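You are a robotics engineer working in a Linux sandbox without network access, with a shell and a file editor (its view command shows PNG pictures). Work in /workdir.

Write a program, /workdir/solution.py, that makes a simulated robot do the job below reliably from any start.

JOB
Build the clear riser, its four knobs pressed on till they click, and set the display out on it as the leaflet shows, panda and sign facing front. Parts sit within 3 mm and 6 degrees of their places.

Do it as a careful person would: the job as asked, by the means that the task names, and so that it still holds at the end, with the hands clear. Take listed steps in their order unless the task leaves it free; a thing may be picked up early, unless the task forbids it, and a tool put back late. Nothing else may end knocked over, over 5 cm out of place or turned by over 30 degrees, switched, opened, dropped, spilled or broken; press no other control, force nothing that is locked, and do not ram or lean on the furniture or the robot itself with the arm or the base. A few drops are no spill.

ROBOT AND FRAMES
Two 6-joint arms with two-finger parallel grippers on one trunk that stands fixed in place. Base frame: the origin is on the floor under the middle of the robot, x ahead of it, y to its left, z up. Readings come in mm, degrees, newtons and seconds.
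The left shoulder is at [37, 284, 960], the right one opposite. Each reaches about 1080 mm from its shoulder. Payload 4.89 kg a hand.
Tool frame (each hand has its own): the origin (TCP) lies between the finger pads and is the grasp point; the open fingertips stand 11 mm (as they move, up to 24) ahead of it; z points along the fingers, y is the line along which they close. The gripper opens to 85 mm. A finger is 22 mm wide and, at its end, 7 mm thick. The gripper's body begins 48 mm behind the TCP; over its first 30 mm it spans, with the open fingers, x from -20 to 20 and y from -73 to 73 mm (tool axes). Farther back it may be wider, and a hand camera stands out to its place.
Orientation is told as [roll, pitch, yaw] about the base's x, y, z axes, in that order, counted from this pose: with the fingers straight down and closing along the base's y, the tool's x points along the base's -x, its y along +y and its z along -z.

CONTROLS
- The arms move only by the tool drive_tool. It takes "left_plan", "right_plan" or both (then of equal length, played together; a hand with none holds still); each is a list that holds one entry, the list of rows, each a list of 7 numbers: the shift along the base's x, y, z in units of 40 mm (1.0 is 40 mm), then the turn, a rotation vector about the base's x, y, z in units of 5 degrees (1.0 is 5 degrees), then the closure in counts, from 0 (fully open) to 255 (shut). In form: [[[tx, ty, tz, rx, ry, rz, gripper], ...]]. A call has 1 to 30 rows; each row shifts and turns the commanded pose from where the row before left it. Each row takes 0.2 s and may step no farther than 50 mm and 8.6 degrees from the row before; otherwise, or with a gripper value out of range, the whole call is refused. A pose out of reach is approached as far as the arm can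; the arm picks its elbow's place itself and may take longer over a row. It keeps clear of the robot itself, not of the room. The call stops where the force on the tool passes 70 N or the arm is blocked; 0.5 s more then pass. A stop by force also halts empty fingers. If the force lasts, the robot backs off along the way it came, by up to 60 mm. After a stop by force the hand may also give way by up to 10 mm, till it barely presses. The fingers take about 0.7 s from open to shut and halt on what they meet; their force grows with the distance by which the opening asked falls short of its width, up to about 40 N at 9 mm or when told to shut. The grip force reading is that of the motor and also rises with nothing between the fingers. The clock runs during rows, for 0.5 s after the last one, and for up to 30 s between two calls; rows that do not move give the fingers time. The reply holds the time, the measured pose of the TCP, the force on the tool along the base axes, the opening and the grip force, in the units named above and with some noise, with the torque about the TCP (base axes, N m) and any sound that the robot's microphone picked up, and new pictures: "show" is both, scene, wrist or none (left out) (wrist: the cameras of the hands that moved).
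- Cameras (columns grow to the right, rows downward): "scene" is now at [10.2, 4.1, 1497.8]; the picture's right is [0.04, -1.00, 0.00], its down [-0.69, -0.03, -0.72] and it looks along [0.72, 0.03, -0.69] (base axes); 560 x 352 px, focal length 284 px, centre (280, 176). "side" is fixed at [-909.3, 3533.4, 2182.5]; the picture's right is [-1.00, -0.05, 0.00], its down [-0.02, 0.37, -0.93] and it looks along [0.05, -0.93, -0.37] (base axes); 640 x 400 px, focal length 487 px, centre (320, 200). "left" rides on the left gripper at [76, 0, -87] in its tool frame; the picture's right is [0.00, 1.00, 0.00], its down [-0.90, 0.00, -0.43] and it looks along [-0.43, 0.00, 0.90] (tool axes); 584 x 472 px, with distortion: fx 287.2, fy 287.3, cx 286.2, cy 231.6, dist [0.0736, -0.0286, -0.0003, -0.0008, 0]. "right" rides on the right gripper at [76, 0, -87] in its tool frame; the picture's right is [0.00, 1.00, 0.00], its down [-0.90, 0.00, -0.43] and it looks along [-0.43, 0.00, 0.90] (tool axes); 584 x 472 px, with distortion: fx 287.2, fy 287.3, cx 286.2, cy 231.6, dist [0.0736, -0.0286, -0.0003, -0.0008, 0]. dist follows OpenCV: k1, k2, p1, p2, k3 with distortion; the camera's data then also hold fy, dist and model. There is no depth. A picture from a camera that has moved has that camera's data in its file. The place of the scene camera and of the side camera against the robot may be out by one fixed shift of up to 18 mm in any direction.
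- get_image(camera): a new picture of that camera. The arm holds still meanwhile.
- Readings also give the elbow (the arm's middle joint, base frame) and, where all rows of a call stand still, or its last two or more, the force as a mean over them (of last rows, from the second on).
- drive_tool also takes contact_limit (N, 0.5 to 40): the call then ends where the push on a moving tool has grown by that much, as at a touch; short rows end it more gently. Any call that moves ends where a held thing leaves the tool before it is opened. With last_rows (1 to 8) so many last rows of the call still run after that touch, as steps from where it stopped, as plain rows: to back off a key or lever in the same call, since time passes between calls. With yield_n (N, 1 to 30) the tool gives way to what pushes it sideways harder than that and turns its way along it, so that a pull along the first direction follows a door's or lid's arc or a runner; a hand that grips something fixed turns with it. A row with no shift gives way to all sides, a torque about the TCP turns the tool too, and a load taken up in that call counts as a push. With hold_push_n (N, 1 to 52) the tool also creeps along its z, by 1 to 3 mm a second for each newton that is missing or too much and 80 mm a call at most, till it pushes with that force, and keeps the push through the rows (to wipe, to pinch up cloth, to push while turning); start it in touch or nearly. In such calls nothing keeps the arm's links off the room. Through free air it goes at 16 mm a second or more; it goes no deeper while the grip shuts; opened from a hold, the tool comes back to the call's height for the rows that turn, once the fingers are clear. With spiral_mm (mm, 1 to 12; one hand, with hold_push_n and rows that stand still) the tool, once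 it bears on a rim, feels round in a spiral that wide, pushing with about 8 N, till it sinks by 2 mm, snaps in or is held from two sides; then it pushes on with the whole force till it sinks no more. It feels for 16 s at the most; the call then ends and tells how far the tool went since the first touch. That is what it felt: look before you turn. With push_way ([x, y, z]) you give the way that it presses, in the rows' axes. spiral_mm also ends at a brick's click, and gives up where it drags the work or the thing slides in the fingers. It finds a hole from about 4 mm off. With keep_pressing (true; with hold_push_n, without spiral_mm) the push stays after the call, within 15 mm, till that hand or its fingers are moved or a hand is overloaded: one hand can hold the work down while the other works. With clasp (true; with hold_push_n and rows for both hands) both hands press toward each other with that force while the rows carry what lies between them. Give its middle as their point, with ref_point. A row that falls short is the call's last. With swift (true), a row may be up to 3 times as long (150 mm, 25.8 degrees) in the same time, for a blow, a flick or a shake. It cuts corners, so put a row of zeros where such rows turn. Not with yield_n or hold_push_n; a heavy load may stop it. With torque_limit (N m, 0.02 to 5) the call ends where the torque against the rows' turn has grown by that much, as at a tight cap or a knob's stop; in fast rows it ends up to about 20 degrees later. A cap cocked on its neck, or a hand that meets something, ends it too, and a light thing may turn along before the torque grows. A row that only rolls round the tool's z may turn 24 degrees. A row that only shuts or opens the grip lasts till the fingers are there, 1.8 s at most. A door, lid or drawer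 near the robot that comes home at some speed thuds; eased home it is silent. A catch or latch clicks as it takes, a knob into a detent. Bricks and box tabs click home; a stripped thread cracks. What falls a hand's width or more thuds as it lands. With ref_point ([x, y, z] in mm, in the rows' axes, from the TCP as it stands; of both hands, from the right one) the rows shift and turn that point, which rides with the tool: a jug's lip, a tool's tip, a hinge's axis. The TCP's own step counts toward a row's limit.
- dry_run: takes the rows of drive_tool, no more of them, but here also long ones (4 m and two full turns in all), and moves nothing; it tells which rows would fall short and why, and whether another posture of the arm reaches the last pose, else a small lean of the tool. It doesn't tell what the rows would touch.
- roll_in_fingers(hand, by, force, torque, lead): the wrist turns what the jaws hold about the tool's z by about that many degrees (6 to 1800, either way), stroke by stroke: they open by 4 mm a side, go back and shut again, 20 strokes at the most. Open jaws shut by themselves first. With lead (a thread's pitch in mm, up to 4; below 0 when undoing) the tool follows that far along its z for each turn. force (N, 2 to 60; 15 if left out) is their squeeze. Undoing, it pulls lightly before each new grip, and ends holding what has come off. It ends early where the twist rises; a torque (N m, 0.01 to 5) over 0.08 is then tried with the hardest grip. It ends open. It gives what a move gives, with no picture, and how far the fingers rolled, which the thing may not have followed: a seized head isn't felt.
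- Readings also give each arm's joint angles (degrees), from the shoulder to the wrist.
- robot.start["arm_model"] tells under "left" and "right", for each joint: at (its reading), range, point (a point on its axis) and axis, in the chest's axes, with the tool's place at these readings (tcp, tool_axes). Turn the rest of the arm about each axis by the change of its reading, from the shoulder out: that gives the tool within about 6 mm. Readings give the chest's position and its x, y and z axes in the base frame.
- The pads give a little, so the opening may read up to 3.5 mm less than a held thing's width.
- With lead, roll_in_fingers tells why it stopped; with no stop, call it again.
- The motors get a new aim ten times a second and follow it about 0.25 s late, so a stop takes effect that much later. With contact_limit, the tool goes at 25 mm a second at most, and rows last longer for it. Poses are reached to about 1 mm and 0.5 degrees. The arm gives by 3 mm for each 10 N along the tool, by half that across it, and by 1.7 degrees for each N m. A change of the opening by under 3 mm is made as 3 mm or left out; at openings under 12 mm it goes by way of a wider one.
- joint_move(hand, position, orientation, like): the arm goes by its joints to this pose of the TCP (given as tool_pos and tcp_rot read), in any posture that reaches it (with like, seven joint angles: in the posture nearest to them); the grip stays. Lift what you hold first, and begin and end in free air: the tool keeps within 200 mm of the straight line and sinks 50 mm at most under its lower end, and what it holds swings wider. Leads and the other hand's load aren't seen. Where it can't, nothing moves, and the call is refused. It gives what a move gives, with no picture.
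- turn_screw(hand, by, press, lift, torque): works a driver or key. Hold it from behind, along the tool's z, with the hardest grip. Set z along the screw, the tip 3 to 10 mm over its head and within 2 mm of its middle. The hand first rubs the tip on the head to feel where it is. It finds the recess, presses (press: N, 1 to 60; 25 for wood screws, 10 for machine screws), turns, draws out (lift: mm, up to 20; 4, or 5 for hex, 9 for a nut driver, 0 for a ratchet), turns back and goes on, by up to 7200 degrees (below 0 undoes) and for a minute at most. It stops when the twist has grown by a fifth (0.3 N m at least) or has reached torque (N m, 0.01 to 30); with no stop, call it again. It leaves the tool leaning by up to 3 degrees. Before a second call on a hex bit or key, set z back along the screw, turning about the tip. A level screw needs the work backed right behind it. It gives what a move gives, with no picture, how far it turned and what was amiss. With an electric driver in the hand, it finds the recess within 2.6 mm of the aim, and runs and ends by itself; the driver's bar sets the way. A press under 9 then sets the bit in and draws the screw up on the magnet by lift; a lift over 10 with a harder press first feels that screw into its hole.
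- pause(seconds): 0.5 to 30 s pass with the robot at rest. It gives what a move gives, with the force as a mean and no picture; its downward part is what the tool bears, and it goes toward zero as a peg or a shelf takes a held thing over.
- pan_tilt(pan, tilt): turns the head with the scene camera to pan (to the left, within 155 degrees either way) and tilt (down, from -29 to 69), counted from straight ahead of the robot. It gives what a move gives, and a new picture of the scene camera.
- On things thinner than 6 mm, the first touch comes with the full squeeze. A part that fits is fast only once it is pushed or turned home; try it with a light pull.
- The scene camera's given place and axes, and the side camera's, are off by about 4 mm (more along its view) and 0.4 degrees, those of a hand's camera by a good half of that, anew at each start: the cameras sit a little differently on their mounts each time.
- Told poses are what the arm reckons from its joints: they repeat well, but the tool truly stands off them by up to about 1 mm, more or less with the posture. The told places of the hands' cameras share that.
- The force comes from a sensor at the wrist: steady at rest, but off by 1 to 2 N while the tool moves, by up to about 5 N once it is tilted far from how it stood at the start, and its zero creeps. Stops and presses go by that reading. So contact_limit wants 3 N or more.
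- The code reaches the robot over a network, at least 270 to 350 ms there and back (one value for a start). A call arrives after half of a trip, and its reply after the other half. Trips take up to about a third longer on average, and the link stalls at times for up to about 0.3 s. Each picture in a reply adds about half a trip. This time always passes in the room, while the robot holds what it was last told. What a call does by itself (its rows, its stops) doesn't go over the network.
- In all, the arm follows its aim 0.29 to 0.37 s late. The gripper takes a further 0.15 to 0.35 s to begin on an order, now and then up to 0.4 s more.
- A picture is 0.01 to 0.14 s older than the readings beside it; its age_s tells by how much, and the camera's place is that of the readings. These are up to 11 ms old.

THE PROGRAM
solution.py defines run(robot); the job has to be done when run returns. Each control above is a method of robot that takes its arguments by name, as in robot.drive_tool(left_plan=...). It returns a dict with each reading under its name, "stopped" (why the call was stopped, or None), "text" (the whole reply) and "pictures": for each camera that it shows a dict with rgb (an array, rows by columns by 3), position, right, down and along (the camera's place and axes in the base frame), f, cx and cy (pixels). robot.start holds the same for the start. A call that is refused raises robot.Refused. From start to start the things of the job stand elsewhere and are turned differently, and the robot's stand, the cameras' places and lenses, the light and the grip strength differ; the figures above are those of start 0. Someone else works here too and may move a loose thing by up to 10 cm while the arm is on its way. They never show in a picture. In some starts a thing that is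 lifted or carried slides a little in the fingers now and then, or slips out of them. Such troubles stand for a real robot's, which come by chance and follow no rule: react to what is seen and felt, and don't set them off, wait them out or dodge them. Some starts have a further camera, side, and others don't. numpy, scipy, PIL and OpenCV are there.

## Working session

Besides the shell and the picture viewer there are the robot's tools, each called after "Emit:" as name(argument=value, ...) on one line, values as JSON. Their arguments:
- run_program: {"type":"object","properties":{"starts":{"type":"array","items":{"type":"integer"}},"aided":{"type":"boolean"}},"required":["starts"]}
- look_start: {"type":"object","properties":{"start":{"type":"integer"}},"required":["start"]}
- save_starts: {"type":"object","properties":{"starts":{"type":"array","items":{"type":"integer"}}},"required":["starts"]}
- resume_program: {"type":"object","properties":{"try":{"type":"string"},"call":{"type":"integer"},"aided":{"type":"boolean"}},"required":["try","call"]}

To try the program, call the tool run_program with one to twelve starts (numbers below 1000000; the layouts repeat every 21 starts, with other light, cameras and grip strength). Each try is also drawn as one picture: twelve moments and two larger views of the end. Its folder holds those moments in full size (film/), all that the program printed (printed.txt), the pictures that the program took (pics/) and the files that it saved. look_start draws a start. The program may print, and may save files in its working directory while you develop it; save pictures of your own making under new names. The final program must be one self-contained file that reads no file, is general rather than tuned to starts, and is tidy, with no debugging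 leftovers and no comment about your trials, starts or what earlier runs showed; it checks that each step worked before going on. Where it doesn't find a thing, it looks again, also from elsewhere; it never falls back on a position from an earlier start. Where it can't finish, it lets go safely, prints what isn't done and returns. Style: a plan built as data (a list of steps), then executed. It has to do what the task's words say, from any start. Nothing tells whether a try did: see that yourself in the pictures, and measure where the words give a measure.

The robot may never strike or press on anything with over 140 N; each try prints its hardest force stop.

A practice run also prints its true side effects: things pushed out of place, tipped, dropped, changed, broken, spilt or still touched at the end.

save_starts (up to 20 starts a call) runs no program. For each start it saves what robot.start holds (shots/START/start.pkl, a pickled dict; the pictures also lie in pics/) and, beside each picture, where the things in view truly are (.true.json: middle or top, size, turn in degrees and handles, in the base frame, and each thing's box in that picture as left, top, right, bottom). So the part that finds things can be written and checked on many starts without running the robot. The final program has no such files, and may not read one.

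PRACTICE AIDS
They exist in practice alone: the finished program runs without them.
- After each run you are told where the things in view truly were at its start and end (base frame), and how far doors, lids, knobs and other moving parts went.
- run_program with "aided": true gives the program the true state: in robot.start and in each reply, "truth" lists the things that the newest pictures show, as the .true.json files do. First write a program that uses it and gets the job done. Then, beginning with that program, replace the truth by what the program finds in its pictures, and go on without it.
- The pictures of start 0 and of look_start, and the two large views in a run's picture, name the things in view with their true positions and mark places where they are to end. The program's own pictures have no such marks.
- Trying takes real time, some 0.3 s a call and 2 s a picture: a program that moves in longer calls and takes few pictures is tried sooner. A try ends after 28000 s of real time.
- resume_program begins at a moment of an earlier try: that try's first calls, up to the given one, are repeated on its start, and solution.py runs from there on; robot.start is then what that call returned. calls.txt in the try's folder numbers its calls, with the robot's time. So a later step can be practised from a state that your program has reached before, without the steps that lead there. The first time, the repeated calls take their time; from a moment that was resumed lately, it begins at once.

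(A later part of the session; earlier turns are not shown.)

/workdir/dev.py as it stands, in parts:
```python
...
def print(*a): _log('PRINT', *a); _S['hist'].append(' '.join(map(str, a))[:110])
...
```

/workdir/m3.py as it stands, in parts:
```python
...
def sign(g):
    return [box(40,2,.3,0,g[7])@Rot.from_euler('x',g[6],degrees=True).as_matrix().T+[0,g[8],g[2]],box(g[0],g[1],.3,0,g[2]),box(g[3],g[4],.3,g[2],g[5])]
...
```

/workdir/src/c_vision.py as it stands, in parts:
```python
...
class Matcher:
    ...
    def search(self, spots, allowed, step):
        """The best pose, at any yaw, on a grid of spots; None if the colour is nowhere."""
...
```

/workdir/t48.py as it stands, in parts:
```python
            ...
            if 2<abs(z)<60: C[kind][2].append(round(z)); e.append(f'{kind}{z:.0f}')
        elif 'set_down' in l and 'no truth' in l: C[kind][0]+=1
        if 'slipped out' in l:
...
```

```bash
cd /workdir && sed -n 613,900p runs/042_start129/log.txt | cut -c1-175 | grep -v 'g 0  ->' | sed 's/no truth//'
```

```text
1108.7 STEP lay truffle 1 in the dish call 424
1108.7   plan truffle upright [ 810.5 -424.3  740. ] -> [ 841.9 -137.   854. ] R c0.6 w21 o36 | lean 0 roll -56 spare 177 | lean 0 roll -81 spare 78 0.4s
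1113.9   #425 r 15 d [ -27.5 -363.3 -172.7] g 146  -> [810.2, -424.8, 807.9] F [0.2, 1.1, 0.8] w 36.4 0.0 
1113.9   look p104_take_r 
1113.9   confirm truffle True n 67 share 0.91 like 0.80 [ 810.4 -424.8  740. ] 0.0 
1115.9   #427 r 2 d [0.2 0.  0. ] g 146  -> [810.6, -424.9, 808.0] F [0.4, 0.5, 0.6] w 36.4 0.1 
1118.9   #428 r 10 d [ -0.2   0.1 -40.7] g 146 {'contact_limit': 6} -> [810.2, -424.6, 766.8] F [0.4, 0.8, 1.3] w 36.4 0.1 
1121.4   #429 r 4 d [0. 0. 0.] g 198  -> [810.2, -424.5, 766.8] F [0.4, 0.8, 1.4] w 21.2 17.1 
1127.7   #430 r 26 d [ 31.7 287.6 152. ] g 198  -> [841.4, -137.4, 918.4] F [0.4, 0.7, 1.1] w 21.2 16.8 
1127.7   look p105_set_down_r held 
1127.7   confirm plinth True n 302 share 0.62 like 0.44 [808.5 -34.9 740. ] -89.6 
1127.7   confirm dish True n 55 share 0.61 like 0.94 [ 841.2 -136.7  850. ] -88.8 
1129.8   #432 r 2 d [-0.2  0.8  0. ] g 198  -> [841.8, -136.5, 918.7] F [-0.1, 0.7, 0.4] w 21.2 17.6 
1133.8   #433 r 14 d [ -0.6  -0.1 -39.9] g 198 {'contact_limit': 4} -> [841.3, -136.3, 880.8] F [0.3, 0.8, 1.3] w 21.2 17.0 stopped in row 14: TOUCH
1136.1   #434 r 4 d [0. 0. 0.] g 170  -> [841.3, -136.3, 880.9] F [0.5, 0.6, 0.9] w 28.4 0.0 
1137.9   #435 r 4 d [ 0.   0.  41.6] g 170  -> [840.6, -136.3, 922.6] F [0.5, 0.6, 0.3] w 28.4 0.0 
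1137.9   look p106_check_r 
1137.9   confirm plinth True n 288 share 0.60 like 0.37 [808.8 -35.  740. ] -89.6 
1137.9   confirm dish True n 69 share 0.66 like 0.90 [ 841.2 -136.8  850. ] -88.8 
1137.9   confirm truffle True n 64 share 0.85 like 0.71 [ 841.  -136.5  854. ] 46.2 
1137.9 STEP lay truffle 2 in the dish call 436
1137.9   plan truffle upright [1017.1 -424.6  740. ] -> [ 870.2 -136.2  854. ] R c6.0 w21 o36 | lean 15 roll 7 spare 28 | lean 15 roll 10 spare 115 0.2s
1143.9   #437 r 20 d [ 174.9 -287.9 -112.2] g 146  -> [1015.6, -424.4, 810.2] F [0.2, 1.3, 0.8] w 36.4 0.0 
1143.9   look p107_take_r 
1143.9   confirm truffle True n 74 share 0.95 like 0.73 [1017.6 -424.7  740. ] 0.0 
1145.8   #439 r 2 d [0.3 0.2 0. ] g 146  -> [1015.6, -424.2, 810.3] F [-0.1, 1.7, 0.8] w 36.4 0.1 
1148.8   #440 r 10 d [  0.3  -0.  -41. ] g 146 {'contact_limit': 6} -> [1015.2, -424.1, 769.2] F [0.1, 1.0, 1.0] w 36.4 0.0 
1151.0   #441 r 4 d [0. 0. 0.] g 198  -> [1015.1, -424.2, 769.2] F [-0.1, 0.7, 1.2] w 21.6 18.2 
1157.6   #442 r 28 d [-147.4  288.   158. ] g 198  -> [867.7, -136.0, 926.7] F [0.3, 0.8, 0.6] w 21.6 17.9 
1157.6   look p108_set_down_r held 
1157.6   confirm plinth True n 184 share 0.53 like 0.06 [808.3 -34.5 740. ] -89.6 
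1157.6   confirm dish True n 106 share 0.77 like 0.97 [ 841.3 -136.5  850. ] -88.8 
1159.7   #444 r 2 d [0. 0. 0.] g 198  -> [867.7, -136.1, 926.7] F [0.5, 0.7, 0.5] w 21.6 18.7 
1163.2   #445 r 13 d [  0.    0.1 -36. ] g 198 {'contact_limit': 4} -> [867.9, -136.3, 891.7] F [0.4, 1.0, 1.3] w 21.6 17.8 
1165.4   #446 r 4 d [0. 0. 0.] g 169  -> [867.9, -136.4, 891.7] F [0.2, 0.7, 1.3] w 28.4 0.1 
1167.3   #447 r 4 d [ 0.   0.  42.4] g 169  -> [867.6, -136.4, 933.0] F [0.8, 0.8, 0.4] w 28.4 0.1 
1167.3   look p109_check_r 
1167.3   confirm plinth True n 167 share 0.51 like 0.06 [808.3 -34.2 740. ] -89.6 
1167.3   confirm dish True n 109 share 0.73 like 0.97 [ 841.5 -136.3  850. ] -88.8 
1167.3   confirm truffle True n 48 share 0.83 like 0.79 [ 868.3 -136.6  854. ] 16.2 
1167.3   plan truffle upright [ 868.3 -136.6  854. ] -> [ 870.5 -135.7  854. ] R c21.1 w21 o28 | lean 25 roll -22 spare 158 | lean 25 roll 10 spare 151 0.3s
1170.9   #449 r 8 d [-2.  -1.8 -8.2] g 172  -> [865.5, -138.4, 925.6] F [0.8, 1.6, 1.1] w 28.4 0.1 
1170.9   look p110_take_r 
1170.9   confirm plinth True n 207 share 0.47 like 0.43 [808.1 -34.6 740. ] -89.6 
1170.9   confirm dish True n 97 share 0.65 like 0.95 [ 841.5 -136.6  850. ] -88.8 
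1170.9   confirm truffle True n 57 share 0.89 like 0.74 [ 868.8 -136.4  854. ] 16.2 
1173.0   #451 r 2 d [0.6 0.4 0. ] g 172  -> [865.6, -138.5, 925.6] F [1.0, 1.7, 1.2] w 28.4 0.0 
1175.6   #452 r 8 d [  0.5   0.5 -34.4] g 172 {'contact_limit': 6} -> [866.7, -136.9, 891.0] F [1.0, 1.4, 1.5] w 28.4 0.0 
1177.5   #453 r 4 d [0. 0. 0.] g 203  -> [866.6, -137.4, 892.0] F [1.2, 1.2, 4.0] w 19.2 17.0 
1179.4   #454 r 9 d [ 1.5  1.4 37.3] g 203  -> [867.3, -137.4, 928.5] F [0.9, 1.4, 1.0] w 17.6 0.1 stopped in row 5: the held thing left the tool; the commanded pose is now th
1179.4 PRINT lay truffle 2 in the dish: the truffle slipped out of the fingers; trying again
1183.6   look p111_lookouts_r 
1187.5   look p112_lookouts_r 
1191.5   look p113_lookouts_r 
1191.5   discover truffle True lying 0 like 0.67 [ 858.6 -124.9  864.8] 23.6  0.6s
1199.7   look p114_examine_r 
1204.5   look p115_examine_r 
1209.2   look p116_examine_r 
1214.0   look p117_examine_r 
1214.0   identify truffle True upright [ 868.4 -122.6  854. ] -0.0  3.4s
1238.3   #469 r 26 d [-3.3  6.  19.3] g 255  -> [869.7, -122.9, 940.3] F [0.1, 0.7, 0.5] w 0.0 29.0 
1239.7   #470 r 2 d [-0.9 -0.   0. ] g 255  -> [868.9, -122.7, 940.2] F [-0.3, 0.6, 0.6] w 0.0 28.4 
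1243.7   #471 r 18 d [ -0.1  -0.2 -49.6] g 255 {'contact_limit': 4} -> [868.8, -122.8, 897.2] F [0.1, 0.2, 2.1] w 0.0 28.7 stopped in row 16: TOUCH
1246.6   #472 r 9 d [  9.  -15.6   0. ] g 255 {'hold_push_n': 5} -> [877.0, -136.7, 897.1] F [-0.8, 2.6, 5.8] w 0.0 28.8 
1248.0   #473 r 2 d [ 0.  0. 30.] g 255  -> [877.6, -137.9, 924.0] F [0.0, 0.7, 0.3] w 0.0 28.4 
1252.6   look p118_examine_r 
1257.3   look p119_examine_r 
1262.1   look p120_examine_r 
1266.9   look p121_examine_r 
1266.9   identify truffle True upright [ 875.6 -135.   854. ] -0.0  3.4s
1266.9   plan truffle upright [ 875.6 -135.   854. ] -> [ 870.5 -136.   854. ] R c19.7 w21 o28 | lean 20 roll 11 spare 127 | lean 20 roll 10 spare 133 0.3s
1276.5   #482 r 22 d [ 0.1 -3.8 46.3] g 172  -> [873.8, -134.7, 965.9] F [0.8, 1.1, 0.7] w 27.6 0.1 
1276.5   look p122_take_r 
1276.5   confirm plinth True n 125 share 0.56 like 0.00 [808.2 -34.2 740. ] -89.6 
1276.5   confirm dish True n 79 share 0.64 like 0.99 [ 841.7 -136.3  850. ] -88.8 
1276.5   confirm truffle True n 54 share 0.82 like 0.82 [ 876.  -134.5  854. ] 0.0 
1278.7   #484 r 2 d [-0.2  0.2  0. ] g 172  -> [873.8, -134.7, 966.0] F [0.9, 1.0, 0.8] w 27.6 0.0 
1282.9   #485 r 16 d [ -0.2   0.2 -74.9] g 172 {'contact_limit': 6} -> [874.0, -134.3, 890.5] F [0.7, 1.0, 1.0] w 27.6 0.1 
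1285.3   #486 r 4 d [0. 0. 0.] g 203  -> [873.7, -134.4, 890.6] F [0.8, 1.1, 0.9] w 25.2 1.3 stopped in row 4: the held thing left the tool; the commanded pose is now the meas
1287.5   #487 r 4 d [0. 0. 0.] g 172  -> [873.7, -134.3, 890.8] F [0.6, 0.5, 1.0] w 27.6 0.0 
1289.4   #488 r 4 d [ 0.   0.  46.4] g 172  -> [873.1, -134.1, 936.9] F [0.7, 1.0, 0.5] w 27.6 0.0 
1289.4 PRINT lay truffle 2 in the dish: the fingers did not close on the truffle as they should; trying again
1292.9   look p123_lookouts_r 
1296.8   look p124_lookouts_r 
1300.7   look p125_lookouts_r 
1300.7   discover truffle True lying 0 like 0.72 [ 866.5 -133.5  864.8] -6.7  0.6s
1308.8   look p126_examine_r 
1313.6   look p127_examine_r 
1318.3   look p128_examine_r 
1323.1   look p129_examine_r 
1323.1   identify truffle True upright [ 876.8 -134.3  854. ] 0.0  3.1s
1323.1   plan truffle upright [ 876.8 -134.3  854. ] -> [ 870.7 -135.7  854. ] R c20.9 w21 o28 | lean 25 roll 11 spare 144 | lean 25 roll 10 spare 151 0.2s
1332.4   #503 r 22 d [-6.8  7.8 40.9] g 172  -> [873.8, -135.4, 962.0] F [0.5, 1.1, 0.8] w 27.6 0.0 
1332.4   look p130_take_r 
1332.4   confirm plinth True n 118 share 0.54 like 0.00 [808.1 -34.2 740. ] -89.6 
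1332.4   confirm dish True n 77 share 0.69 like 0.99 [ 841.4 -136.4  850. ] -88.8 
1332.4   confirm truffle True n 60 share 0.87 like 0.71 [ 876.7 -133.9  854. ] 0.0 
1334.5   #505 r 2 d [-0.2  1.5  0. ] g 172  -> [873.9, -134.3, 962.0] F [0.9, 1.0, 0.6] w 27.6 0.2 
1338.7   #506 r 16 d [ -0.3   0.4 -70.8] g 172 {'contact_limit': 6} -> [874.3, -133.3, 891.8] F [1.2, 0.9, 2.5] w 27.6 0.5 
1341.1   #507 r 4 d [0. 0. 0.] g 203  -> [874.1, -133.3, 891.9] F [0.7, 0.3, 3.3] w 18.8 17.1 
1343.2   #508 r 2 d [-6.3 -2.5  0. ] g 203  -> [867.0, -135.8, 891.0] F [0.7, 1.3, 0.8] w 27.2 0.6 stopped in row 2: the held thing left the tool; the commanded pose is now th
1343.2 PRINT lay truffle 2 in the dish: the truffle slipped out of the fingers; trying again
1344.3   #509 r 4 d [ 0.   0.  48.3] g 203  -> [867.4, -136.0, 938.6] F [1.1, 1.0, 0.5] w 16.8 0.2 stopped in row 3: the held thing left the tool; the commanded pose is now th
1344.3 PRINT lay truffle 2 in the dish: the right arm did not get through (stopped in row 3 (right hand): the held thing left the tool; the commanded pose is now the measured 
1348.2   look p131_lookouts_r 
1352.2   look p132_lookouts_r 
1356.1   look p133_lookouts_r 
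1356.1   discover truffle True lying 0 like 0.73 [ 863.4 -134.4  864.8] -9.6  0.6s
1364.2   look p134_examine_r 
1368.9   look p135_examine_r 
1373.7   look p136_examine_r 
1378.4   look p137_examine_r 
1378.4   identify truffle True upright [ 873.3 -134.9  854. ] -0.0  3.5s
1378.4   plan truffle upright [ 873.3 -134.9  854. ] -> [ 870.4 -135.8  854. ] R c19.7 w21 o28 | lean 20 roll 11 spare 129 | lean 20 roll 10 spare 133 0.2s
1388.1   #524 r 22 d [-7.2 10.4 44.9] g 172  -> [871.2, -134.4, 965.1] F [0.6, 1.1, 1.1] w 28.0 0.2 
1388.1   look p138_take_r 
1388.1   confirm plinth True n 140 share 0.55 like -0.09 [808.3 -34.2 740. ] -89.6 
1388.1   confirm dish False n 69 share 0.57 like 0.99 [ 841.7 -136.4  850. ] -88.8 
1388.1   confirm truffle True n 57 share 0.86 like 0.78 [ 873.3 -134.4  854. ] -0.0 
1390.2   #526 r 2 d [-0.3 -0.   0. ] g 172  -> [871.2, -134.4, 965.2] F [1.0, 0.8, 0.5] w 28.0 0.0 
1394.4   #527 r 16 d [ -0.3  -0.  -74.1] g 172 {'contact_limit': 6} -> [871.2, -134.1, 891.5] F [0.3, 0.7, 0.9] w 28.0 0.1 
1396.4   #528 r 4 d [0. 0. 0.] g 203  -> [871.1, -134.3, 892.7] F [0.5, 1.0, 3.2] w 18.0 1.6 
1398.6   #529 r 4 d [0. 0. 0.] g 172  -> [871.0, -134.3, 891.6] F [0.8, 0.7, 1.2] w 27.6 0.0 
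1400.4   #530 r 4 d [ 0.   0.  45.1] g 172  -> [870.8, -134.1, 937.0] F [0.7, 1.3, 0.6] w 27.6 0.0 
1400.4 PRINT lay truffle 2 in the dish: the fingers did not close on the truffle as they should; trying again
1403.9   look p139_lookouts_r 
1407.9   look p140_lookouts_r 
1411.8   look p141_lookouts_r 
1411.8   discover truffle True lying 0 like 0.74 [ 863.9 -138.1  864.8] 26.5  0.6s
1420.0   look p142_examine_r 
1424.7   look p143_examine_r 
1429.5   look p144_examine_r 
1434.3   look p145_examine_r 
1434.3   identify truffle True upright [ 873.5 -134.1  854. ] 0.0  3.5s
1434.3   plan truffle upright [ 873.5 -134.1  854. ] -> [ 870.6 -135.8  854. ] R c24.0 w21 o28 | lean 0 roll 10 spare 46 | lean 0 roll 9 spare 49 0.2s
1443.9   #545 r 22 d [-4.6  8.7 43.9] g 172  -> [872.5, -133.4, 964.2] F [0.3, 0.1, 0.5] w 27.6 0.0 
1443.9   look p146_take_r 
1443.9   confirm plinth True n 226 share 0.45 like 0.14 [808.7 -34.4 740. ] -89.6 
1443.9   confirm dish True n 58 share 0.39 like 0.78 [ 840.9 -136.9  850. ] -88.8 
1443.9   confirm truffle True n 45 share 0.74 like 0.75 [ 873.6 -133.7  854. ] -0.0 
1446.0   #547 r 2 d [ 1.1 -0.3  0. ] g 172  -> [873.7, -133.4, 963.6] F [0.6, 0.3, 0.7] w 27.6 0.1 
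1450.3   #548 r 16 d [ -0.1  -0.3 -74.8] g 172 {'contact_limit': 6} -> [874.4, -133.9, 893.7] F [0.1, 0.3, 1.0] w 27.6 0.0 stopped in row 16: TOUCH
1454.0   look p147_look_about_r 
1457.9   look p148_look_about_r 
1461.9   look p149_look_about_r 
1461.9 PRINT lay truffle 2 in the dish: the fingers met something above the truffle; trying again
1467.9   look p150_lookouts_r 
1471.8   look p151_lookouts_r 
1475.8   look p152_lookouts_r 
1475.8   discover truffle True lying 0 like 0.74 [ 863.5 -134.3  864.8] 2.2  0.6s
1483.9   look p153_examine_r 
1488.7   look p154_examine_r 
1493.4   look p155_examine_r 
1498.1   look p156_examine_r 
1498.1   identify truffle True upright [ 873.9 -134.2  854. ] -0.0  3.3s
1498.1   plan truffle upright [ 873.9 -134.2  854. ] -> [ 869.9 -136.3  854. ] R c25.3 w21 o28 | lean 5 roll 10 spare 23 | lean 5 roll 9 spare 28 0.2s
1507.6   #569 r 22 d [-4.8  8.7 43.2] g 172  -> [874.5, -134.5, 963.7] F [0.3, -0.1, 0.4] w 27.2 0.0 
1507.6   look p157_take_r 
1507.6   confirm plinth True n 298 share 0.44 like 0.21 [808.4 -34.8 740. ] -89.6 
1507.6   confirm dish False n 97 share 0.65 like 0.95 [ 840.7 -137.3  850. ] -88.8 
1507.6   confirm truffle True n 46 share 0.78 like 0.76 [ 873.5 -134.   854. ] -0.0 
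1509.8   #571 r 2 d [-0.8  0.5  0. ] g 172  -> [873.3, -133.6, 964.0] F [0.4, 0.1, 0.0] w 27.2 0.0 
1514.0   #572 r 16 d [  0.7  -0.4 -74.3] g 172 {'contact_limit': 6} -> [873.4, -133.9, 888.9] F [0.3, 0.4, 0.8] w 27.2 0.0 
1516.4   #573 r 4 d [0. 0. 0.] g 203  -> [873.5, -133.9, 889.1] F [0.0, 0.6, 0.5] w 20.4 17.4 
1517.8   #574 r 2 d [-3.8 -2.8  0. ] g 203  -> [870.1, -136.9, 889.0] F [0.4, 0.4, 0.1] w 20.4 16.8 
1519.2   #575 r 2 d [-0.4  0.2  0.4] g 203 {'contact_limit': 4} -> [869.3, -137.0, 889.2] F [0.2, 0.3, 0.8] w 20.4 17.0 
1521.4   #576 r 4 d [0. 0. 0.] g 173  -> [869.3, -136.9, 889.1] F [0.5, 0.2, 0.7] w 27.2 0.1 
1523.3   #577 r 4 d [ 0.   0.  37.5] g 173  -> [869.2, -136.8, 926.8] F [0.2, 0.3, 0.3] w 27.2 0.1 
1523.3   look p158_check_r 
1523.3   confirm plinth True n 324 share 0.49 like 0.18 [808.7 -34.7 740. ] -89.6 
1523.3   confirm dish True n 50 share 0.40 like 0.69 [ 841.6 -137.7  850. ] -88.8 
1523.3   confirm truffle True n 55 share 0.76 like 0.80 [ 869.7 -136.9  854. ] 1.2 
1523.3 STEP lay truffle 3 in the dish call 578
1523.3   plan truffle upright [ 673.3 -435.6  740. ] -> [ 812.7 -138.3  854. ] R c4.3 w21 o36 | lean 0 roll 1 spare 316 | lean 0 roll 10 spare 106 0.3s
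1528.7   #579 r 14 d [-195.9 -298.8 -118.3] g 146  -> [673.2, -435.5, 808.1] F [0.5, 0.8, 0.0] w 36.4 0.0 
1528.7   look p159_take_r 
1528.7   confirm truffle True n 61 share 0.81 like 0.68 [ 672.9 -435.8  740. ] 0.0 
1530.7   #581 r 2 d [-0.3 -0.3  0. ] g 146  -> [673.3, -435.6, 808.3] F [0.2, 0.5, 0.4] w 36.4 0.0 
1533.7   #582 r 10 d [ -0.4  -0.2 -41. ] g 146 {'contact_limit': 6} -> [673.5, -436.2, 767.2] F [0.6, 0.6, 0.6] w 36.4 0.0 
1536.1   #583 r 4 d [0. 0. 0.] g 198  -> [673.4, -436.2, 767.2] F [0.4, 0.8, 0.8] w 22.0 16.5 
1543.3   #584 r 28 d [139.9 297.9 153.9] g 198  -> [813.0, -139.3, 920.4] F [-0.1, 0.1, 0.4] w 21.6 17.7 
1543.3   look p160_set_down_r held 
1543.3   confirm plinth True n 497 share 0.58 like 0.50 [808.6 -35.1 740. ] -89.6 
1543.3   confirm dish False n 21 share 0.24 like 0.93 [ 841.6 -138.1  850. ] -88.8 
1547.1   #586 r 10 d [  0.   0. 110.] g 198  -> [812.8, -139.0, 1030.9] F [0.4, 0.3, 0.1] w 21.6 18.0 
1547.1   look p161_set_down_r held 
1547.1   confirm dish False n 87 share 0.95 like 0.99 [ 841.6 -138.1  850. ] -88.8 
1547.1 PRINT lay truffle 3 in the dish: the dish is not where it was; trying again
1551.4   #588 r 14 d [-13.2  73.6 -58.4] g 198  -> [799.3, -65.5, 972.5] F [0.2, -0.1, -0.2] w 21.6 18.6 
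1551.4   look p162_lookouts_r held 
1555.3   #590 r 12 d [-41.6 -72.6 -29. ] g 198  -> [758.3, -138.4, 943.0] F [0.6, 0.9, 0.4] w 21.6 17.5 
1555.3   look p163_lookouts_r held 
1559.4   #592 r 12 d [ 41.3 -72.4   0.5] g 198  -> [799.3, -209.8, 943.4] F [0.3, 0.6, 0.7] w 21.2 17.3 
1559.4   look p164_lookouts_r held 
1559.4   discover dish True upside down like 0.72 [ 675.4 -251.4  760. ] 21.8  0.6s
1567.5   #594 r 30 d [-89.3  18.2 -75.6] g 198  -> [711.1, -192.1, 867.8] F [0.1, -0.6, 0.3] w 21.2 17.3 
1567.5   look p165_examine_r held 
1572.2   #596 r 16 d [-88.6 -14.9  -0. ] g 198  -> [622.5, -206.6, 868.6] F [0.8, 0.4, 0.5] w 21.2 17.3 
1572.2   look p166_examine_r held 
1576.9   #598 r 16 d [  0.  -89.2  -0.8] g 198  -> [621.9, -295.4, 867.2] F [1.1, 1.4, 0.7] w 21.2 17.0 
1576.9   look p167_examine_r held 
1581.7   #600 r 16 d [ 88.1 -15.8   0.6] g 198  -> [710.1, -310.1, 867.8] F [0.6, 0.2, 0.6] w 21.2 17.6 
1581.7   look p168_examine_r held 
1581.7   refine dish n 16 share 0.08 change [ 5.9 -1.1  4.7] [ 1.7  0.2 -4.1] 
1581.7   refine dish n 21 share 0.12 change [ 0.4 -2.8 11.8] [0.9 0.9 6.1] 
1581.7   refine dish n 19 share 0.11 change [-0.1 -1.7 11.2] [ 4.7 -0.7  7.6] 
1581.7   refine dish n 27 share 0.13 change [-0.3  0.1  3.3] [ 0.1  9.4 10.3] 
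1581.7   refine dish n 18 share 0.09 change [ 5.3 -0.5  4.6] [-1.6  3.9 -2.6] 
1581.7   refine dish n 19 share 0.09 change [ 3.1 -0.8  3.1] [-9.1  4.8 -0. ] 
1581.7   refine dish n 12 share 0.05 change [3.9 2.4 5. ] [-0.2  4.5 -0.5] 
1581.7   refine dish n 11 share 0.05 change [2.  1.8 0. ] [-4.6  1.8 -0.1] 
1581.7   identify dish False upside down [ 723.2 -333.4  760. ] 170.4  1.2s
1581.7   discover dish True upside down like 0.73 [ 675.4 -251.4  760. ] 21.8  0.4s
1590.9   #602 r 30 d [-0.1 94.8 -0. ] g 198  -> [710.1, -215.3, 868.0] F [0.4, 0.2, 0.1] w 21.2 17.5 
1593.5   #603 r 8 d [-0.  23.7  0. ] g 198  -> [709.5, -192.0, 868.2] F [0.0, -0.8, 0.4] w 21.2 17.0 
1593.5   look p169_examine_r held 
1598.2   #605 r 16 d [-87.  -15.   -0.4] g 198  -> [623.4, -206.2, 867.6] F [0.3, 0.5, 0.6] w 21.2 17.4 
1598.2   look p170_examine_r held 
1602.9   #607 r 16 d [ -0.9 -89.6   0.2] g 198  -> [622.0, -295.8, 868.1] F [1.1, 1.3, 1.1] w 21.2 17.4 
1602.9   look p171_examine_r held 
1607.6   #609 r 16 d [ 88.  -15.4  -0.3] g 198  -> [709.5, -311.7, 867.1] F [0.8, 0.7, 0.7] w 21.2 16.9 
1607.6   look p172_examine_r held 
1607.6   refine dish n 63 share 0.21 change [ 9.2 -1.6  0.1] [ 9.5  6.4 22.9] 
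1607.6   refine dish n 27 share 0.08 change [ 1.4 -1.   2. ] [ 0.8  1.8 -0.6] 
1607.6   refine dish n 29 share 0.09 change [ 0.9 -6.3 -0. ] [ 7.4 12.8  0.5] 
1607.6   refine dish n 30 share 0.10 change [7.3 2.4 2.2] [ 3.1 16.6  6.8] 
1607.6   refine dish n 28 share 0.08 change [-0.5  1.2  1.4] [1.1 2.7 6.7] 
1607.6   refine dish n 29 share 0.08 change [ 0.7 -1.  -0.7] [-0.2 -0.  11.7] 
1607.6   refine dish n 27 share 0.08 change [2.5 0.2 7.9] [0.8 3.2 2.1] 
1607.6   refine dish n 20 share 0.06 change [ 1.4 -0.6  1.3] [0.8 3.  0.6] 
1607.6   identify dish False upside down [ 687.  -196.2  780. ] -24.6  1.3s
1607.6   discover dish True upside down like 0.73 [ 675.4 -251.4  760. ] 21.8  0.4s
1616.9   #611 r 30 d [ 0.4 96.1  0. ] g 198  -> [709.8, -216.1, 867.5] F [-0.2, -0.1, 0.0] w 21.2 17.1 
1619.5   #612 r 8 d [ 0.1 24.   0.7] g 198  -> [710.0, -192.4, 867.9] F [0.1, -0.8, 0.6] w 21.2 17.4 
1619.5   look p173_examine_r held 
1624.2   #614 r 16 d [-87.5 -14.6  -0.1] g 198  -> [622.6, -207.4, 867.8] F [0.8, 0.0, 0.5] w 21.2 17.5 
1624.2   look p174_examine_r held 
1628.9   #616 r 16 d [ -0.1 -88.4  -0. ] g 198  -> [622.8, -295.9, 867.6] F [1.4, 0.8, 0.9] w 21.2 17.2 
1628.9   look p175_examine_r held 
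1633.6   #618 r 16 d [ 87.2 -15.3   0.2] g 198  -> [710.0, -311.1, 867.6] F [0.7, 0.4, 0.6] w 21.2 17.0 
1633.6   look p176_examine_r held 
1633.6   identify dish False upside down [ 675.4 -251.4  760. ] 21.8  0.3s
1641.1   #620 r 28 d [ -80.  -208.9  192.4] g 198  -> [630.8, -520.3, 1060.4] F [0.6, 0.7, 0.2] w 21.2 16.8 
1643.2   #621 l 5 d [-10.3 -40.8  20.5] g 98  -> [620.6, 479.0, 1080.7] F [0.1, -0.7, -0.6] w 52.8 0.0 
1643.2   look p177_overview_l 
1646.5   #623 l 9 d [209.4 -59.   -0.7] g 98  -> [829.6, 419.6, 1078.7] F [0.1, -0.9, 0.6] w 52.8 0.0 
```

```bash
cd /workdir && sed -n '900,$p' runs/042_start129/log.txt | cut -c1-175 | grep -v 'g 0  ->' | sed 's/no truth//' | grep -v -e ' look p' -e refine -e 'confirm plinth' -e discover | grep -v -E ' (r|l) (2|1[0-9]|2[0-9]|30|[5-9]) d \[.*\] g [0-9]+  ->' | head -150
```

```text
1690.6   identify dish True upright [ 836.9 -137.7  850. ] 91.4  1.1s
1696.2   confirm dish True n 56 share 0.67 like 0.68 [ 836.8 -138.3  850. ] 91.6 
1700.4   #645 r 12 d [  0.4  -0.4 -34. ] g 198 {'contact_limit': 4} -> [865.7, -137.7, 904.5] F [0.3, 0.3, 1.9] w 21.2 17.0 stopped in row 7: TOUCH
1702.6   #646 r 4 d [0. 0. 0.] g 170  -> [865.7, -137.7, 904.5] F [0.6, 0.6, 0.4] w 28.4 0.1 
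1704.5   #647 r 4 d [ 0.   0.  24.1] g 170  -> [866.0, -137.7, 928.0] F [0.4, 0.1, 0.6] w 28.4 0.0 
1704.5   confirm dish True n 57 share 0.66 like 0.86 [ 837.3 -139.5  850. ] 94.3 
1704.5   confirm truffle True n 32 share 0.43 like 0.66 [ 868.4 -136.6  854. ] -160.7 
1704.5   plan truffle upright [ 868.4 -136.6  854. ] -> [ 866.2 -137.3  854. ] R c17.0 w21 o28 | lean 0 roll 6 spare 52 | lean 0 roll 6 spare 54 0.2s
1712.5   confirm dish True n 79 share 0.57 like 0.93 [ 837.3 -137.8  850. ] 91.7 
1712.5   confirm truffle True n 50 share 0.71 like 0.67 [ 877.  -139.5  854. ] -163.3 
1717.3   #652 r 9 d [  0.6  -0.5 -39.8] g 172 {'contact_limit': 6} -> [877.9, -139.4, 893.7] F [0.3, 0.3, 1.7] w 28.4 0.1 stopped in row 9: TOUCH
1728.8 PRINT lay truffle 3 in the dish: the fingers met something above the truffle; trying again
1765.5   identify truffle True upright [ 870.1 -136.5  854. ] -0.0  3.7s
1765.5   plan truffle upright [ 870.1 -136.5  854. ] -> [ 866.3 -136.9  854. ] R c19.7 w21 o28 | lean 20 roll 11 spare 133 | lean 20 roll 9 spare 137 0.3s
1775.4   confirm dish True n 77 share 0.63 like 0.94 [ 837.6 -138.3  850. ] 91.0 
1775.4   confirm truffle True n 42 share 0.65 like 0.68 [ 870.3 -136.4  854. ] -0.7 
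1782.0   #676 r 17 d [  0.2  -0.2 -76.4] g 172 {'contact_limit': 6} -> [867.6, -136.4, 890.3] F [0.7, 0.3, 1.4] w 28.0 0.0 
1784.1   #677 r 4 d [0. 0. 0.] g 203  -> [867.6, -136.4, 890.4] F [0.6, 0.3, 1.2] w 21.6 17.9 
1786.8   #679 r 2 d [-0.3 -0.  -0. ] g 203 {'contact_limit': 4} -> [863.9, -137.6, 890.3] F [0.8, 0.4, 0.9] w 21.6 18.0 
1789.0   #680 r 4 d [0. 0. 0.] g 169  -> [863.9, -137.5, 890.3] F [0.8, 0.5, 0.9] w 29.2 0.1 
1790.9   #681 r 4 d [ 0.   0.  46.3] g 169  -> [863.2, -137.5, 937.1] F [1.0, 0.2, 0.6] w 29.2 0.1 
1790.9   confirm dish True n 118 share 0.78 like 0.87 [ 837.7 -137.6  850. ] 91.8 
1790.9   confirm truffle True n 22 share 0.39 like 0.78 [ 864.4 -135.9  854. ] 1.8 
1790.9   plan truffle upright [ 864.4 -135.9  854. ] -> [ 866.7 -136.7  854. ] R c17.0 w21 o28 | lean 0 roll 9 spare 55 | lean 0 roll 9 spare 53 0.3s
1794.3   confirm dish True n 79 share 0.58 like 0.95 [ 837.5 -138.   850. ] 91.8 
1794.3   confirm truffle False n 33 share 0.47 like 0.54 [ 864.3 -136.3  854. ] 1.8 
1797.6   confirm truffle False n 18 share 0.38 like 0.45 [ 864.3 -136.3  854. ] 1.8 
1797.6 PRINT lay truffle 3 in the dish: the truffle is not where it was; trying again
1832.6   identify truffle True upright [ 874.2 -136.9  854. ] -0.0  3.5s
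1832.6   plan truffle upright [ 874.2 -136.9  854. ] -> [ 866.5 -137.   854. ] R c19.7 w21 o28 | lean 20 roll 11 spare 129 | lean 20 roll 9 spare 137 0.3s
1842.3   confirm dish True n 74 share 0.63 like 0.96 [ 836.9 -137.8  850. ] 91.8 
1842.3   confirm truffle True n 34 share 0.50 like 0.63 [ 873.5 -136.7  854. ] -0.0 
1848.5   #704 r 15 d [ -0.3  -0.1 -69.3] g 172 {'contact_limit': 6} -> [871.3, -137.1, 890.5] F [1.1, 0.5, 1.6] w 28.0 0.1 
1850.6   #705 r 4 d [0. 0. 0.] g 203  -> [870.8, -137.3, 890.3] F [1.1, 0.3, 1.4] w 27.2 0.1 stopped in row 4: the held thing left the tool; the commanded pose is now the meas
1852.7   #706 r 4 d [0. 0. 0.] g 172  -> [870.8, -137.1, 890.6] F [1.2, 0.4, 0.8] w 27.6 0.0 
1854.5   #707 r 4 d [ 0.   0.  46.5] g 172  -> [870.7, -137.2, 937.1] F [0.8, 0.2, 0.7] w 27.6 0.1 
1854.5 PRINT lay truffle 3 in the dish: the fingers did not close on the truffle as they should; trying again
1888.2   identify truffle True upright [ 874.3 -137.   854. ] -0.0  3.6s
1888.2   plan truffle upright [ 874.3 -137.   854. ] -> [ 865.9 -136.9  854. ] R c26.7 w21 o28 | lean 20 roll 11 spare 129 | lean 20 roll 9 spare 138 0.3s
1898.0   confirm dish True n 71 share 0.59 like 0.94 [ 838.7 -139.2  850. ] 90.3 
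1898.0   confirm truffle True n 25 share 0.36 like 0.71 [ 868.2 -138.1  854. ] -1.4 
1904.1   #725 r 15 d [ -0.   -0.1 -69.1] g 172 {'contact_limit': 6} -> [866.0, -138.1, 892.1] F [1.1, -0.5, 1.5] w 27.6 0.1 
1906.3   #726 r 4 d [0. 0. 0.] g 203  -> [866.0, -138.1, 892.0] F [1.2, -0.2, 1.1] w 17.6 0.0 
1908.7   #727 r 4 d [0. 0. 0.] g 172  -> [866.0, -138.1, 892.0] F [1.1, -0.2, 1.3] w 27.6 0.0 
1910.5   #728 r 4 d [ 0.  0. 45.] g 172  -> [865.6, -138.3, 936.9] F [1.0, 0.2, 0.9] w 27.6 0.0 
1910.5 PRINT lay truffle 3 in the dish: the fingers did not close on the truffle as they should; trying again
1944.4   identify truffle True upright [ 874.4 -137.9  854. ] 0.0  3.5s
1944.4   plan truffle upright [ 874.4 -137.9  854. ] -> [ 867.7 -139.   854. ] R c20.9 w21 o28 | lean 20 roll 11 spare 129 | lean 20 roll 10 spare 136 0.3s
1954.1   confirm dish True n 81 share 0.67 like 0.94 [ 837.3 -139.3  850. ] 90.3 
1954.1   confirm truffle True n 38 share 0.55 like 0.60 [ 873.6 -137.9  854. ] -0.0 
1960.3   #746 r 15 d [  0.4   0.5 -67.7] g 172 {'contact_limit': 6} -> [870.6, -137.8, 892.0] F [0.8, -0.1, 1.4] w 27.6 0.2 
1962.5   #747 r 4 d [0. 0. 0.] g 203  -> [870.6, -137.7, 892.3] F [0.8, 0.4, 1.6] w 17.6 0.4 
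1964.7   #748 r 4 d [0. 0. 0.] g 172  -> [870.8, -137.6, 891.4] F [0.7, 0.1, 1.4] w 27.6 0.0 
1966.6   #749 r 4 d [ 0.   0.  44.9] g 172  -> [871.2, -137.7, 937.0] F [1.0, 0.2, 0.3] w 27.6 0.1 
1966.6 PRINT lay truffle 3 in the dish: the fingers did not close on the truffle as they should; trying again
2000.2   identify truffle True upright [ 874.5 -137.7  854. ] 0.0  3.2s
2000.2   plan truffle upright [ 874.5 -137.7  854. ] -> [ 866.3 -139.2  854. ] R c26.4 w21 o28 | lean 5 roll 10 spare 24 | lean 5 roll 10 spare 32 0.2s
2009.5   confirm dish True n 93 share 0.62 like 0.94 [ 837.7 -139.3  850. ] 90.0 
2009.5   confirm truffle True n 43 share 0.69 like 0.60 [ 876.6 -137.7  854. ] -0.3 
2015.5   #767 r 15 d [ -0.7   0.2 -66.4] g 172 {'contact_limit': 6} -> [877.1, -138.2, 894.6] F [-0.1, -0.7, 1.3] w 27.6 0.0 stopped in row 15: TOUCH
2027.1 PRINT lay truffle 3 in the dish: the fingers met something above the truffle; trying again
2063.2   identify truffle True upright [ 874.4 -137.7  854. ] -0.0  3.2s
2063.2   plan truffle upright [ 874.4 -137.7  854. ] -> [ 866.7 -139.3  854. ] R c25.5 w21 o28 | lean 0 roll 10 spare 46 | lean 0 roll 10 spare 54 0.2s
2072.5   confirm dish True n 90 share 0.60 like 0.93 [ 837.8 -139.2  850. ] 90.1 
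2072.5   confirm truffle True n 36 share 0.57 like 0.54 [ 876.9 -137.5  854. ] 0.1 
2078.6   #791 r 15 d [ -0.5   0.7 -68.4] g 172 {'contact_limit': 6} -> [877.2, -137.7, 894.0] F [0.4, -0.1, 1.7] w 27.6 0.0 stopped in row 15: TOUCH
2090.2 PRINT lay truffle 3 in the dish: the fingers met something above the truffle; trying again
2126.2   identify truffle True upright [ 874.6 -137.8  854. ] -0.0  3.0s
2126.2   plan truffle upright [ 874.6 -137.8  854. ] -> [ 866.8 -139.2  854. ] R c26.1 w21 o28 | lean 5 roll 10 spare 24 | lean 5 roll 10 spare 31 0.2s
2135.5   confirm dish True n 96 share 0.64 like 0.94 [ 837.7 -139.4  850. ] 90.1 
2135.5   confirm truffle True n 40 share 0.63 like 0.58 [ 876.7 -137.7  854. ] -0.0 
2141.4   #815 r 15 d [  0.1  -0.2 -65.6] g 172 {'contact_limit': 6} -> [877.4, -137.9, 894.5] F [-0.3, -0.4, 2.0] w 27.6 0.2 stopped in row 15: TOUCH
2153.0 PRINT lay truffle 3 in the dish: the fingers met something above the truffle; trying again
2190.9   identify truffle True upright [ 874.6 -137.7  854. ] 0.0  3.1s
2190.9   plan truffle upright [ 874.6 -137.7  854. ] -> [ 866.7 -139.3  854. ] R c27.2 w21 o28 | lean 5 roll 10 spare 24 | lean 5 roll 10 spare 32 0.3s
2200.3   confirm dish True n 89 share 0.59 like 0.94 [ 837.7 -139.3  850. ] 90.2 
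2200.3   confirm truffle True n 35 share 0.58 like 0.56 [ 876.9 -137.3  854. ] 0.1 
2206.3   #839 r 15 d [  0.6  -0.3 -67.6] g 172 {'contact_limit': 6} -> [876.9, -137.5, 894.5] F [-0.5, 0.0, 1.4] w 27.6 0.2 stopped in row 15: TOUCH
2217.7 PRINT lay truffle 3 in the dish: the fingers met something above the truffle; trying again
2253.8   identify truffle True upright [ 874.7 -137.7  854. ] -0.0  3.2s
2253.8   plan truffle upright [ 874.7 -137.7  854. ] -> [ 866.7 -139.2  854. ] R c30.3 w21 o28 | lean 20 roll 11 spare 129 | lean 20 roll 10 spare 137 0.2s
2263.1   confirm dish True n 73 share 0.60 like 0.94 [ 839.3 -139.2  850. ] 90.4 
2263.1   confirm truffle True n 35 share 0.51 like 0.57 [ 874.8 -137.4  854. ] 0.2 
2269.3   #863 r 15 d [ -0.1  -0.2 -68.4] g 172 {'contact_limit': 6} -> [872.4, -137.1, 891.6] F [0.7, -0.2, 1.6] w 27.6 0.2 
2271.5   #864 r 4 d [0. 0. 0.] g 203  -> [872.3, -137.0, 892.0] F [0.7, 0.4, 4.0] w 18.4 0.9 
2273.7   #865 r 4 d [0. 0. 0.] g 172  -> [872.3, -137.1, 891.1] F [0.4, -0.3, 1.3] w 28.0 0.1 
2275.6   #866 r 4 d [ 0.   0.  45.9] g 172  -> [872.2, -137.1, 937.6] F [-0.1, 0.1, 1.1] w 28.0 0.1 
2275.6 PRINT lay truffle 3 in the dish: the fingers did not close on the truffle as they should; trying again
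2309.0   identify truffle True upright [ 874.7 -137.2  854. ] -0.0  3.2s
2309.0   plan truffle upright [ 874.7 -137.2  854. ] -> [ 868.3 -139.   854. ] R c25.6 w21 o28 | lean 0 roll 10 spare 46 | lean 0 roll 10 spare 52 0.3s
2318.5   confirm dish True n 88 share 0.59 like 0.95 [ 838.1 -139.2  850. ] 90.1 
2318.5   confirm truffle True n 36 share 0.58 like 0.58 [ 874.3 -136.6  854. ] -0.3 
2324.6   #884 r 15 d [ -0.3  -0.1 -68.7] g 172 {'contact_limit': 6} -> [874.0, -136.6, 889.7] F [0.0, -0.8, 1.4] w 28.0 0.1 
2327.0   #885 r 4 d [0. 0. 0.] g 203  -> [874.1, -136.6, 890.0] F [0.3, -0.9, 1.6] w 19.6 17.0 
2329.7   #887 r 2 d [ 0.4 -0.6  0.3] g 203 {'contact_limit': 4} -> [867.4, -139.8, 890.0] F [-0.2, -0.3, 1.1] w 19.6 17.0 
2332.1   #888 r 4 d [0. 0. 0.] g 175  -> [867.4, -139.7, 890.0] F [-0.1, -0.5, 0.8] w 26.4 0.2 
2333.9   #889 r 4 d [ 0.   0.  36.7] g 175  -> [867.6, -139.7, 926.6] F [-0.1, -0.8, 0.7] w 26.4 0.2 
2333.9   confirm dish True n 80 share 0.60 like 0.95 [ 837.9 -139.2  850. ] 90.2 
2333.9   confirm truffle True n 45 share 0.61 like 0.61 [ 868.2 -139.6  854. ] 0.2 
2333.9 STEP look the display over call 890
2341.1   confirm red tub True n 237 share 0.90 like 0.73 [839.4   8.  850. ] 90.6 
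2341.1   confirm green tub True n 167 share 0.89 like 0.55 [838.5  77.8 850. ] 90.5 
2341.1   confirm panda True n 272 share 0.70 like 0.73 [841.  -62.5 850. ] -90.1 
2341.1   confirm dish True n 138 share 0.82 like 0.97 [ 838.1 -139.5  850. ] 90.1 
2341.1   confirm truffle False n 32 share 0.36 like 0.43 [ 838.2 -139.8  854. ] -134.9 
2341.1 PRINT look the display over: the truffle is not where it was; trying again
2376.6   identify truffle True lying 0 [ 849.5 -141.   864.8] -167.0  3.2s
2388.8   confirm red tub True n 260 share 0.92 like 0.73 [839.7   8.1 850. ] 90.6 
2388.8   confirm green tub True n 196 share 0.90 like 0.59 [838.8  77.9 850. ] 90.4 
2388.8   confirm panda True n 281 share 0.72 like 0.71 [841.1 -62.4 850. ] -89.8 
2388.8   confirm dish True n 144 share 0.87 like 0.93 [ 838.  -139.5  850. ] 90.3 
2388.8   confirm truffle False n 37 share 0.50 like 0.23 [ 849.4 -140.9  864.8] -166.7 
2388.8 PRINT look the display over: the truffle is not where it was; trying again
2423.5   identify truffle True lying 0 [ 850.6 -141.4  864.8] -176.4  3.3s
2436.0   confirm red tub True n 260 share 0.92 like 0.72 [839.7   8.  850. ] 90.5 
2436.0   confirm green tub True n 194 share 0.89 like 0.64 [838.8  77.7 850. ] 90.4 
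2436.0   confirm panda True n 278 share 0.72 like 0.73 [841.1 -62.5 850. ] -90.0 
2436.0   confirm dish True n 136 share 0.83 like 0.94 [ 838.  -139.4  850. ] 90.1 
2436.0   confirm truffle True n 44 share 0.62 like 0.36 [ 851.7 -141.   864.8] -179.6 
2436.0   confirm truffle True n 44 share 0.92 like 0.81 [ 867.7 -139.1  854. ] 0.1 
2436.0   confirm truffle False n 36 share 0.40 like 0.12 [ 809.9 -139.7  854. ] -179.9 
2436.0 PRINT look the display over: the truffle is not where it was; trying again
2470.9   identify truffle True upright [ 824.4 -139.4  854. ] 0.0  3.1s
2483.0   confirm red tub True n 257 share 0.90 like 0.73 [839.5   8.1 850. ] 90.4 
2483.0   confirm green tub True n 195 share 0.89 like 0.64 [838.8  77.8 850. ] 90.4 
2483.0   confirm panda True n 278 share 0.72 like 0.69 [841.1 -62.5 850. ] -90.1 
2483.0   confirm dish True n 137 share 0.82 like 0.98 [ 838.  -139.5  850. ] 90.1 
2483.0   confirm truffle True n 38 share 0.67 like 0.75 [ 851.9 -141.1  864.8] 179.0 
2483.0   confirm truffle True n 44 share 0.88 like 0.81 [ 867.6 -139.2  854. ] 0.1 
2483.0   confirm truffle True n 45 share 0.61 like 0.80 [ 824.2 -138.9  854. ] 0.0 
2483.0   plan dish upright [ 838.  -139.5  850. ] -> [ 841.7 -137.6  850. ] R c11.3 w3 o18 | lean 0 roll -79 spare 128 | lean 0 roll -79 spare 124 0.2s
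2489.5   confirm dish True n 118 share 0.86 like 0.94 [ 837.7 -139.6  850. ] 89.6 
2494.5   #952 r 10 d [ -0.4  -0.2 -42.7] g 201 {'contact_limit': 6} -> [788.5, -139.0, 881.3] F [-0.3, -0.2, 1.2] w 18.0 0.1 
2496.7   #953 r 4 d [0. 0. 0.] g 255  -> [788.5, -139.0, 881.4] F [-0.2, -0.2, 1.3] w 3.6 33.4 
2499.8   #955 r 3 d [ 1.  -0.1 -2. ] g 255 {'contact_limit': 4} -> [792.8, -138.0, 881.4] F [-0.8, -0.6, 1.4] w 3.6 33.5 stopped in row 3: TOUCH
2501.5   #956 r 4 d [0. 0. 0.] g 229  -> [792.7, -137.9, 881.4] F [-0.6, -0.5, 1.0] w 8.0 0.1 
2503.4   #957 r 4 d [ 0.   0.  38.1] g 229  -> [793.2, -138.7, 919.3] F [-0.2, -0.8, 0.6] w 8.0 0.0 
2503.4   confirm dish True n 107 share 0.79 like 0.93 [ 841.7 -138.1  850. ] 90.3 
2511.6   confirm red tub True n 272 share 0.93 like 0.72 [839.7   8.  850. ] 90.7 
2511.6   confirm green tub True n 183 share 0.90 like 0.51 [838.8  77.6 850. ] 90.4 
2511.6   confirm panda True n 270 share 0.70 like 0.71 [841.1 -62.5 850. ] -89.9 
2511.6   confirm dish True n 139 share 0.91 like 0.98 [ 842.4 -138.   850. ] 90.9 
2511.6   confirm truffle True n 38 share 0.68 like 0.72 [ 856.3 -139.3  864.8] 175.9 
2511.6   confirm truffle True n 35 share 0.88 like 0.78 [ 871.9 -137.2  854. ] 0.9 
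2511.6   confirm truffle True n 50 share 0.69 like 0.79 [ 828.5 -137.6  854. ] 0.8 
2535.6 PRINT Stopped: there is no way to get at the truffle. Not done: look the display over; move the hands clear
2535.6 END cpu 232 calls 963 pics 321
```

```bash
cd /workdir && python - <<'E'
import re,glob,numpy as np
errs=[];n=0
for d in sorted(glob.glob('runs/0[2-4]*_start*')):
    try: L=open(d+'/log.txt').read()
    except: continue
    if 'STEP find the parts' not in L or int(d[5:8])<24: continue
    for k,seg in re.findall(r'STEP lay truffle (\d) in the dish[^\n]*\n(.*?)(?=STEP|\Z)',L,re.S):
        n+=1
        pl=re.findall(r'plan truffle (\w+).*?\[(.*?)\] -> \[(.*?)\] (\w) c(\S+).*?\| lean (\d+).*?\| lean (\d+)',seg)
        ind=[p for p in pl if float(p[1].split()[2])>845]
        m=re.search(r'look p\d+_check.*?confirm dish \w+ n \d+ share \S+ like \S+ \[(.*?)\] (\S+).*?confirm truffle (\w+) n \d+ share \S+ like \S+ \[(.*?)\]',seg,re.S)
        if m and 'slipped' not in seg[:m.start()]:
            D=np.array(m[1].split(),float);y=np.radians(float(m[2]));T=np.array(m[4].split(),float)
            want=D[:2]+(0,29,-29)[int(k)-1]*np.array([-np.sin(y),np.cos(y)])
            errs.append((int(k),*(T[:2]-want),int(pl[0][6]),np.sign(want[0]-D[0])*(k!='1')))
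        if ind: print(d,k,len(ind),[ (np.array(p[1].split(),float)-np.array(p[2].split(),float))[:2].round(1).tolist() for p in ind[:3]],len(re.findall('PRINT',seg)))
E=np.array(errs);print(n,len(E))
for s in (0,1,-1):
  for lo,hi in ((0,4),(5,14),(15,24),(25,60)):
    e=E[(E[:,4]==s)&(E[:,3]>=lo)&(E[:,3]<=hi)]
    if len(e): print('end',s,'lean',lo,hi,len(e),e[:,1:3].mean(0).round(2),e[:,1:3].std(0).round(2),np.sort(np.hypot(e[:,1],e[:,2]))[-4:].round(1))
E
```

```text
runs/025_start63 1 19 [[3.8, -1.2], [4.3, -1.0], [4.1, -0.9]] 21
runs/025_start70 2 1 [[1.6, -1.3]] 1
runs/025_start71 1 5 [[-2.1, -0.4], [-1.9, -1.5], [-1.9, -1.3]] 5
runs/025_start72 1 3 [[-2.3, -1.3], [-0.5, -3.3], [-2.5, -1.0]] 2
runs/025_start73 1 19 [[-5.0, -0.6], [-5.1, -0.1], [-5.3, -0.1]] 22
runs/025_start81 1 11 [[2.2, 2.0], [2.2, 0.6], [2.1, 2.4]] 10
runs/029_start87 2 1 [[-0.6, 2.1]] 0
runs/029_start90 2 2 [[2.1, -0.1], [-2.0, 0.9]] 0
runs/029_start93 2 1 [[-2.0, -0.2]] 0
runs/029_start94 1 1 [[0.7, 3.1]] 0
runs/029_start94 2 1 [[1.6, 1.8]] 0
runs/033_start111 2 1 [[2.2, 0.2]] 0
runs/033_start115 1 1 [[0.1, 2.6]] 0
runs/042_start122 2 2 [[2.7, -0.4], [-2.1, 0.2]] 0
runs/042_start123 3 1 [[2.3, -0.4]] 1
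runs/042_start126 2 1 [[0.6, 2.5]] 0
runs/042_start129 2 6 [[-2.2, -0.9], [5.1, 1.0], [6.1, 1.4]] 6
runs/042_start129 3 12 [[2.2, 0.7], [3.8, 0.4], [-2.3, 0.8]] 11
179 173
end 0 lean 0 4 38 [-6.11 -0.06] [15.2   0.59] [29.8 29.9 31.1 31.4]
end 0 lean 5 14 8 [-7.17 -0.05] [12.96  0.63] [ 1.2  1.2 29.4 29.8]
end 0 lean 15 24 7 [-3.73  0.33] [9.43 0.51] [ 0.9  0.9  1.2 26.8]
end 0 lean 25 60 7 [-3.73  0.5 ] [10.32  1.64] [ 1.5  2.6  3.2 29. ]
end 1 lean 0 4 29 [-0.74 -0.14] [5.07 0.85] [ 1.6  1.9  2.3 27.5]
end 1 lean 5 14 14 [0.13 0.29] [0.55 0.64] [1.1 1.1 1.5 1.7]
end 1 lean 15 24 11 [-2.95 -0.07] [8.24 0.94] [ 1.5  2.2  2.4 28.9]
end 1 lean 25 60 2 [ 0.31 -0.01] [0.09 0.  ] [0.2 0.4]
end -1 lean 0 4 45 [4.66 0.22] [10.49  0.72] [29.  29.1 29.1 29.8]
end -1 lean 5 14 6 [14.4   0.67] [14.81  0.88] [ 0.9 29.1 29.2 29.4]
end -1 lean 15 24 5 [ 5.94 -0.24] [11.25  0.31] [ 0.7  1.1  2.7 28.3]
end -1 lean 25 60 1 [28.3  0.6] [0. 0.] [28.3]
```

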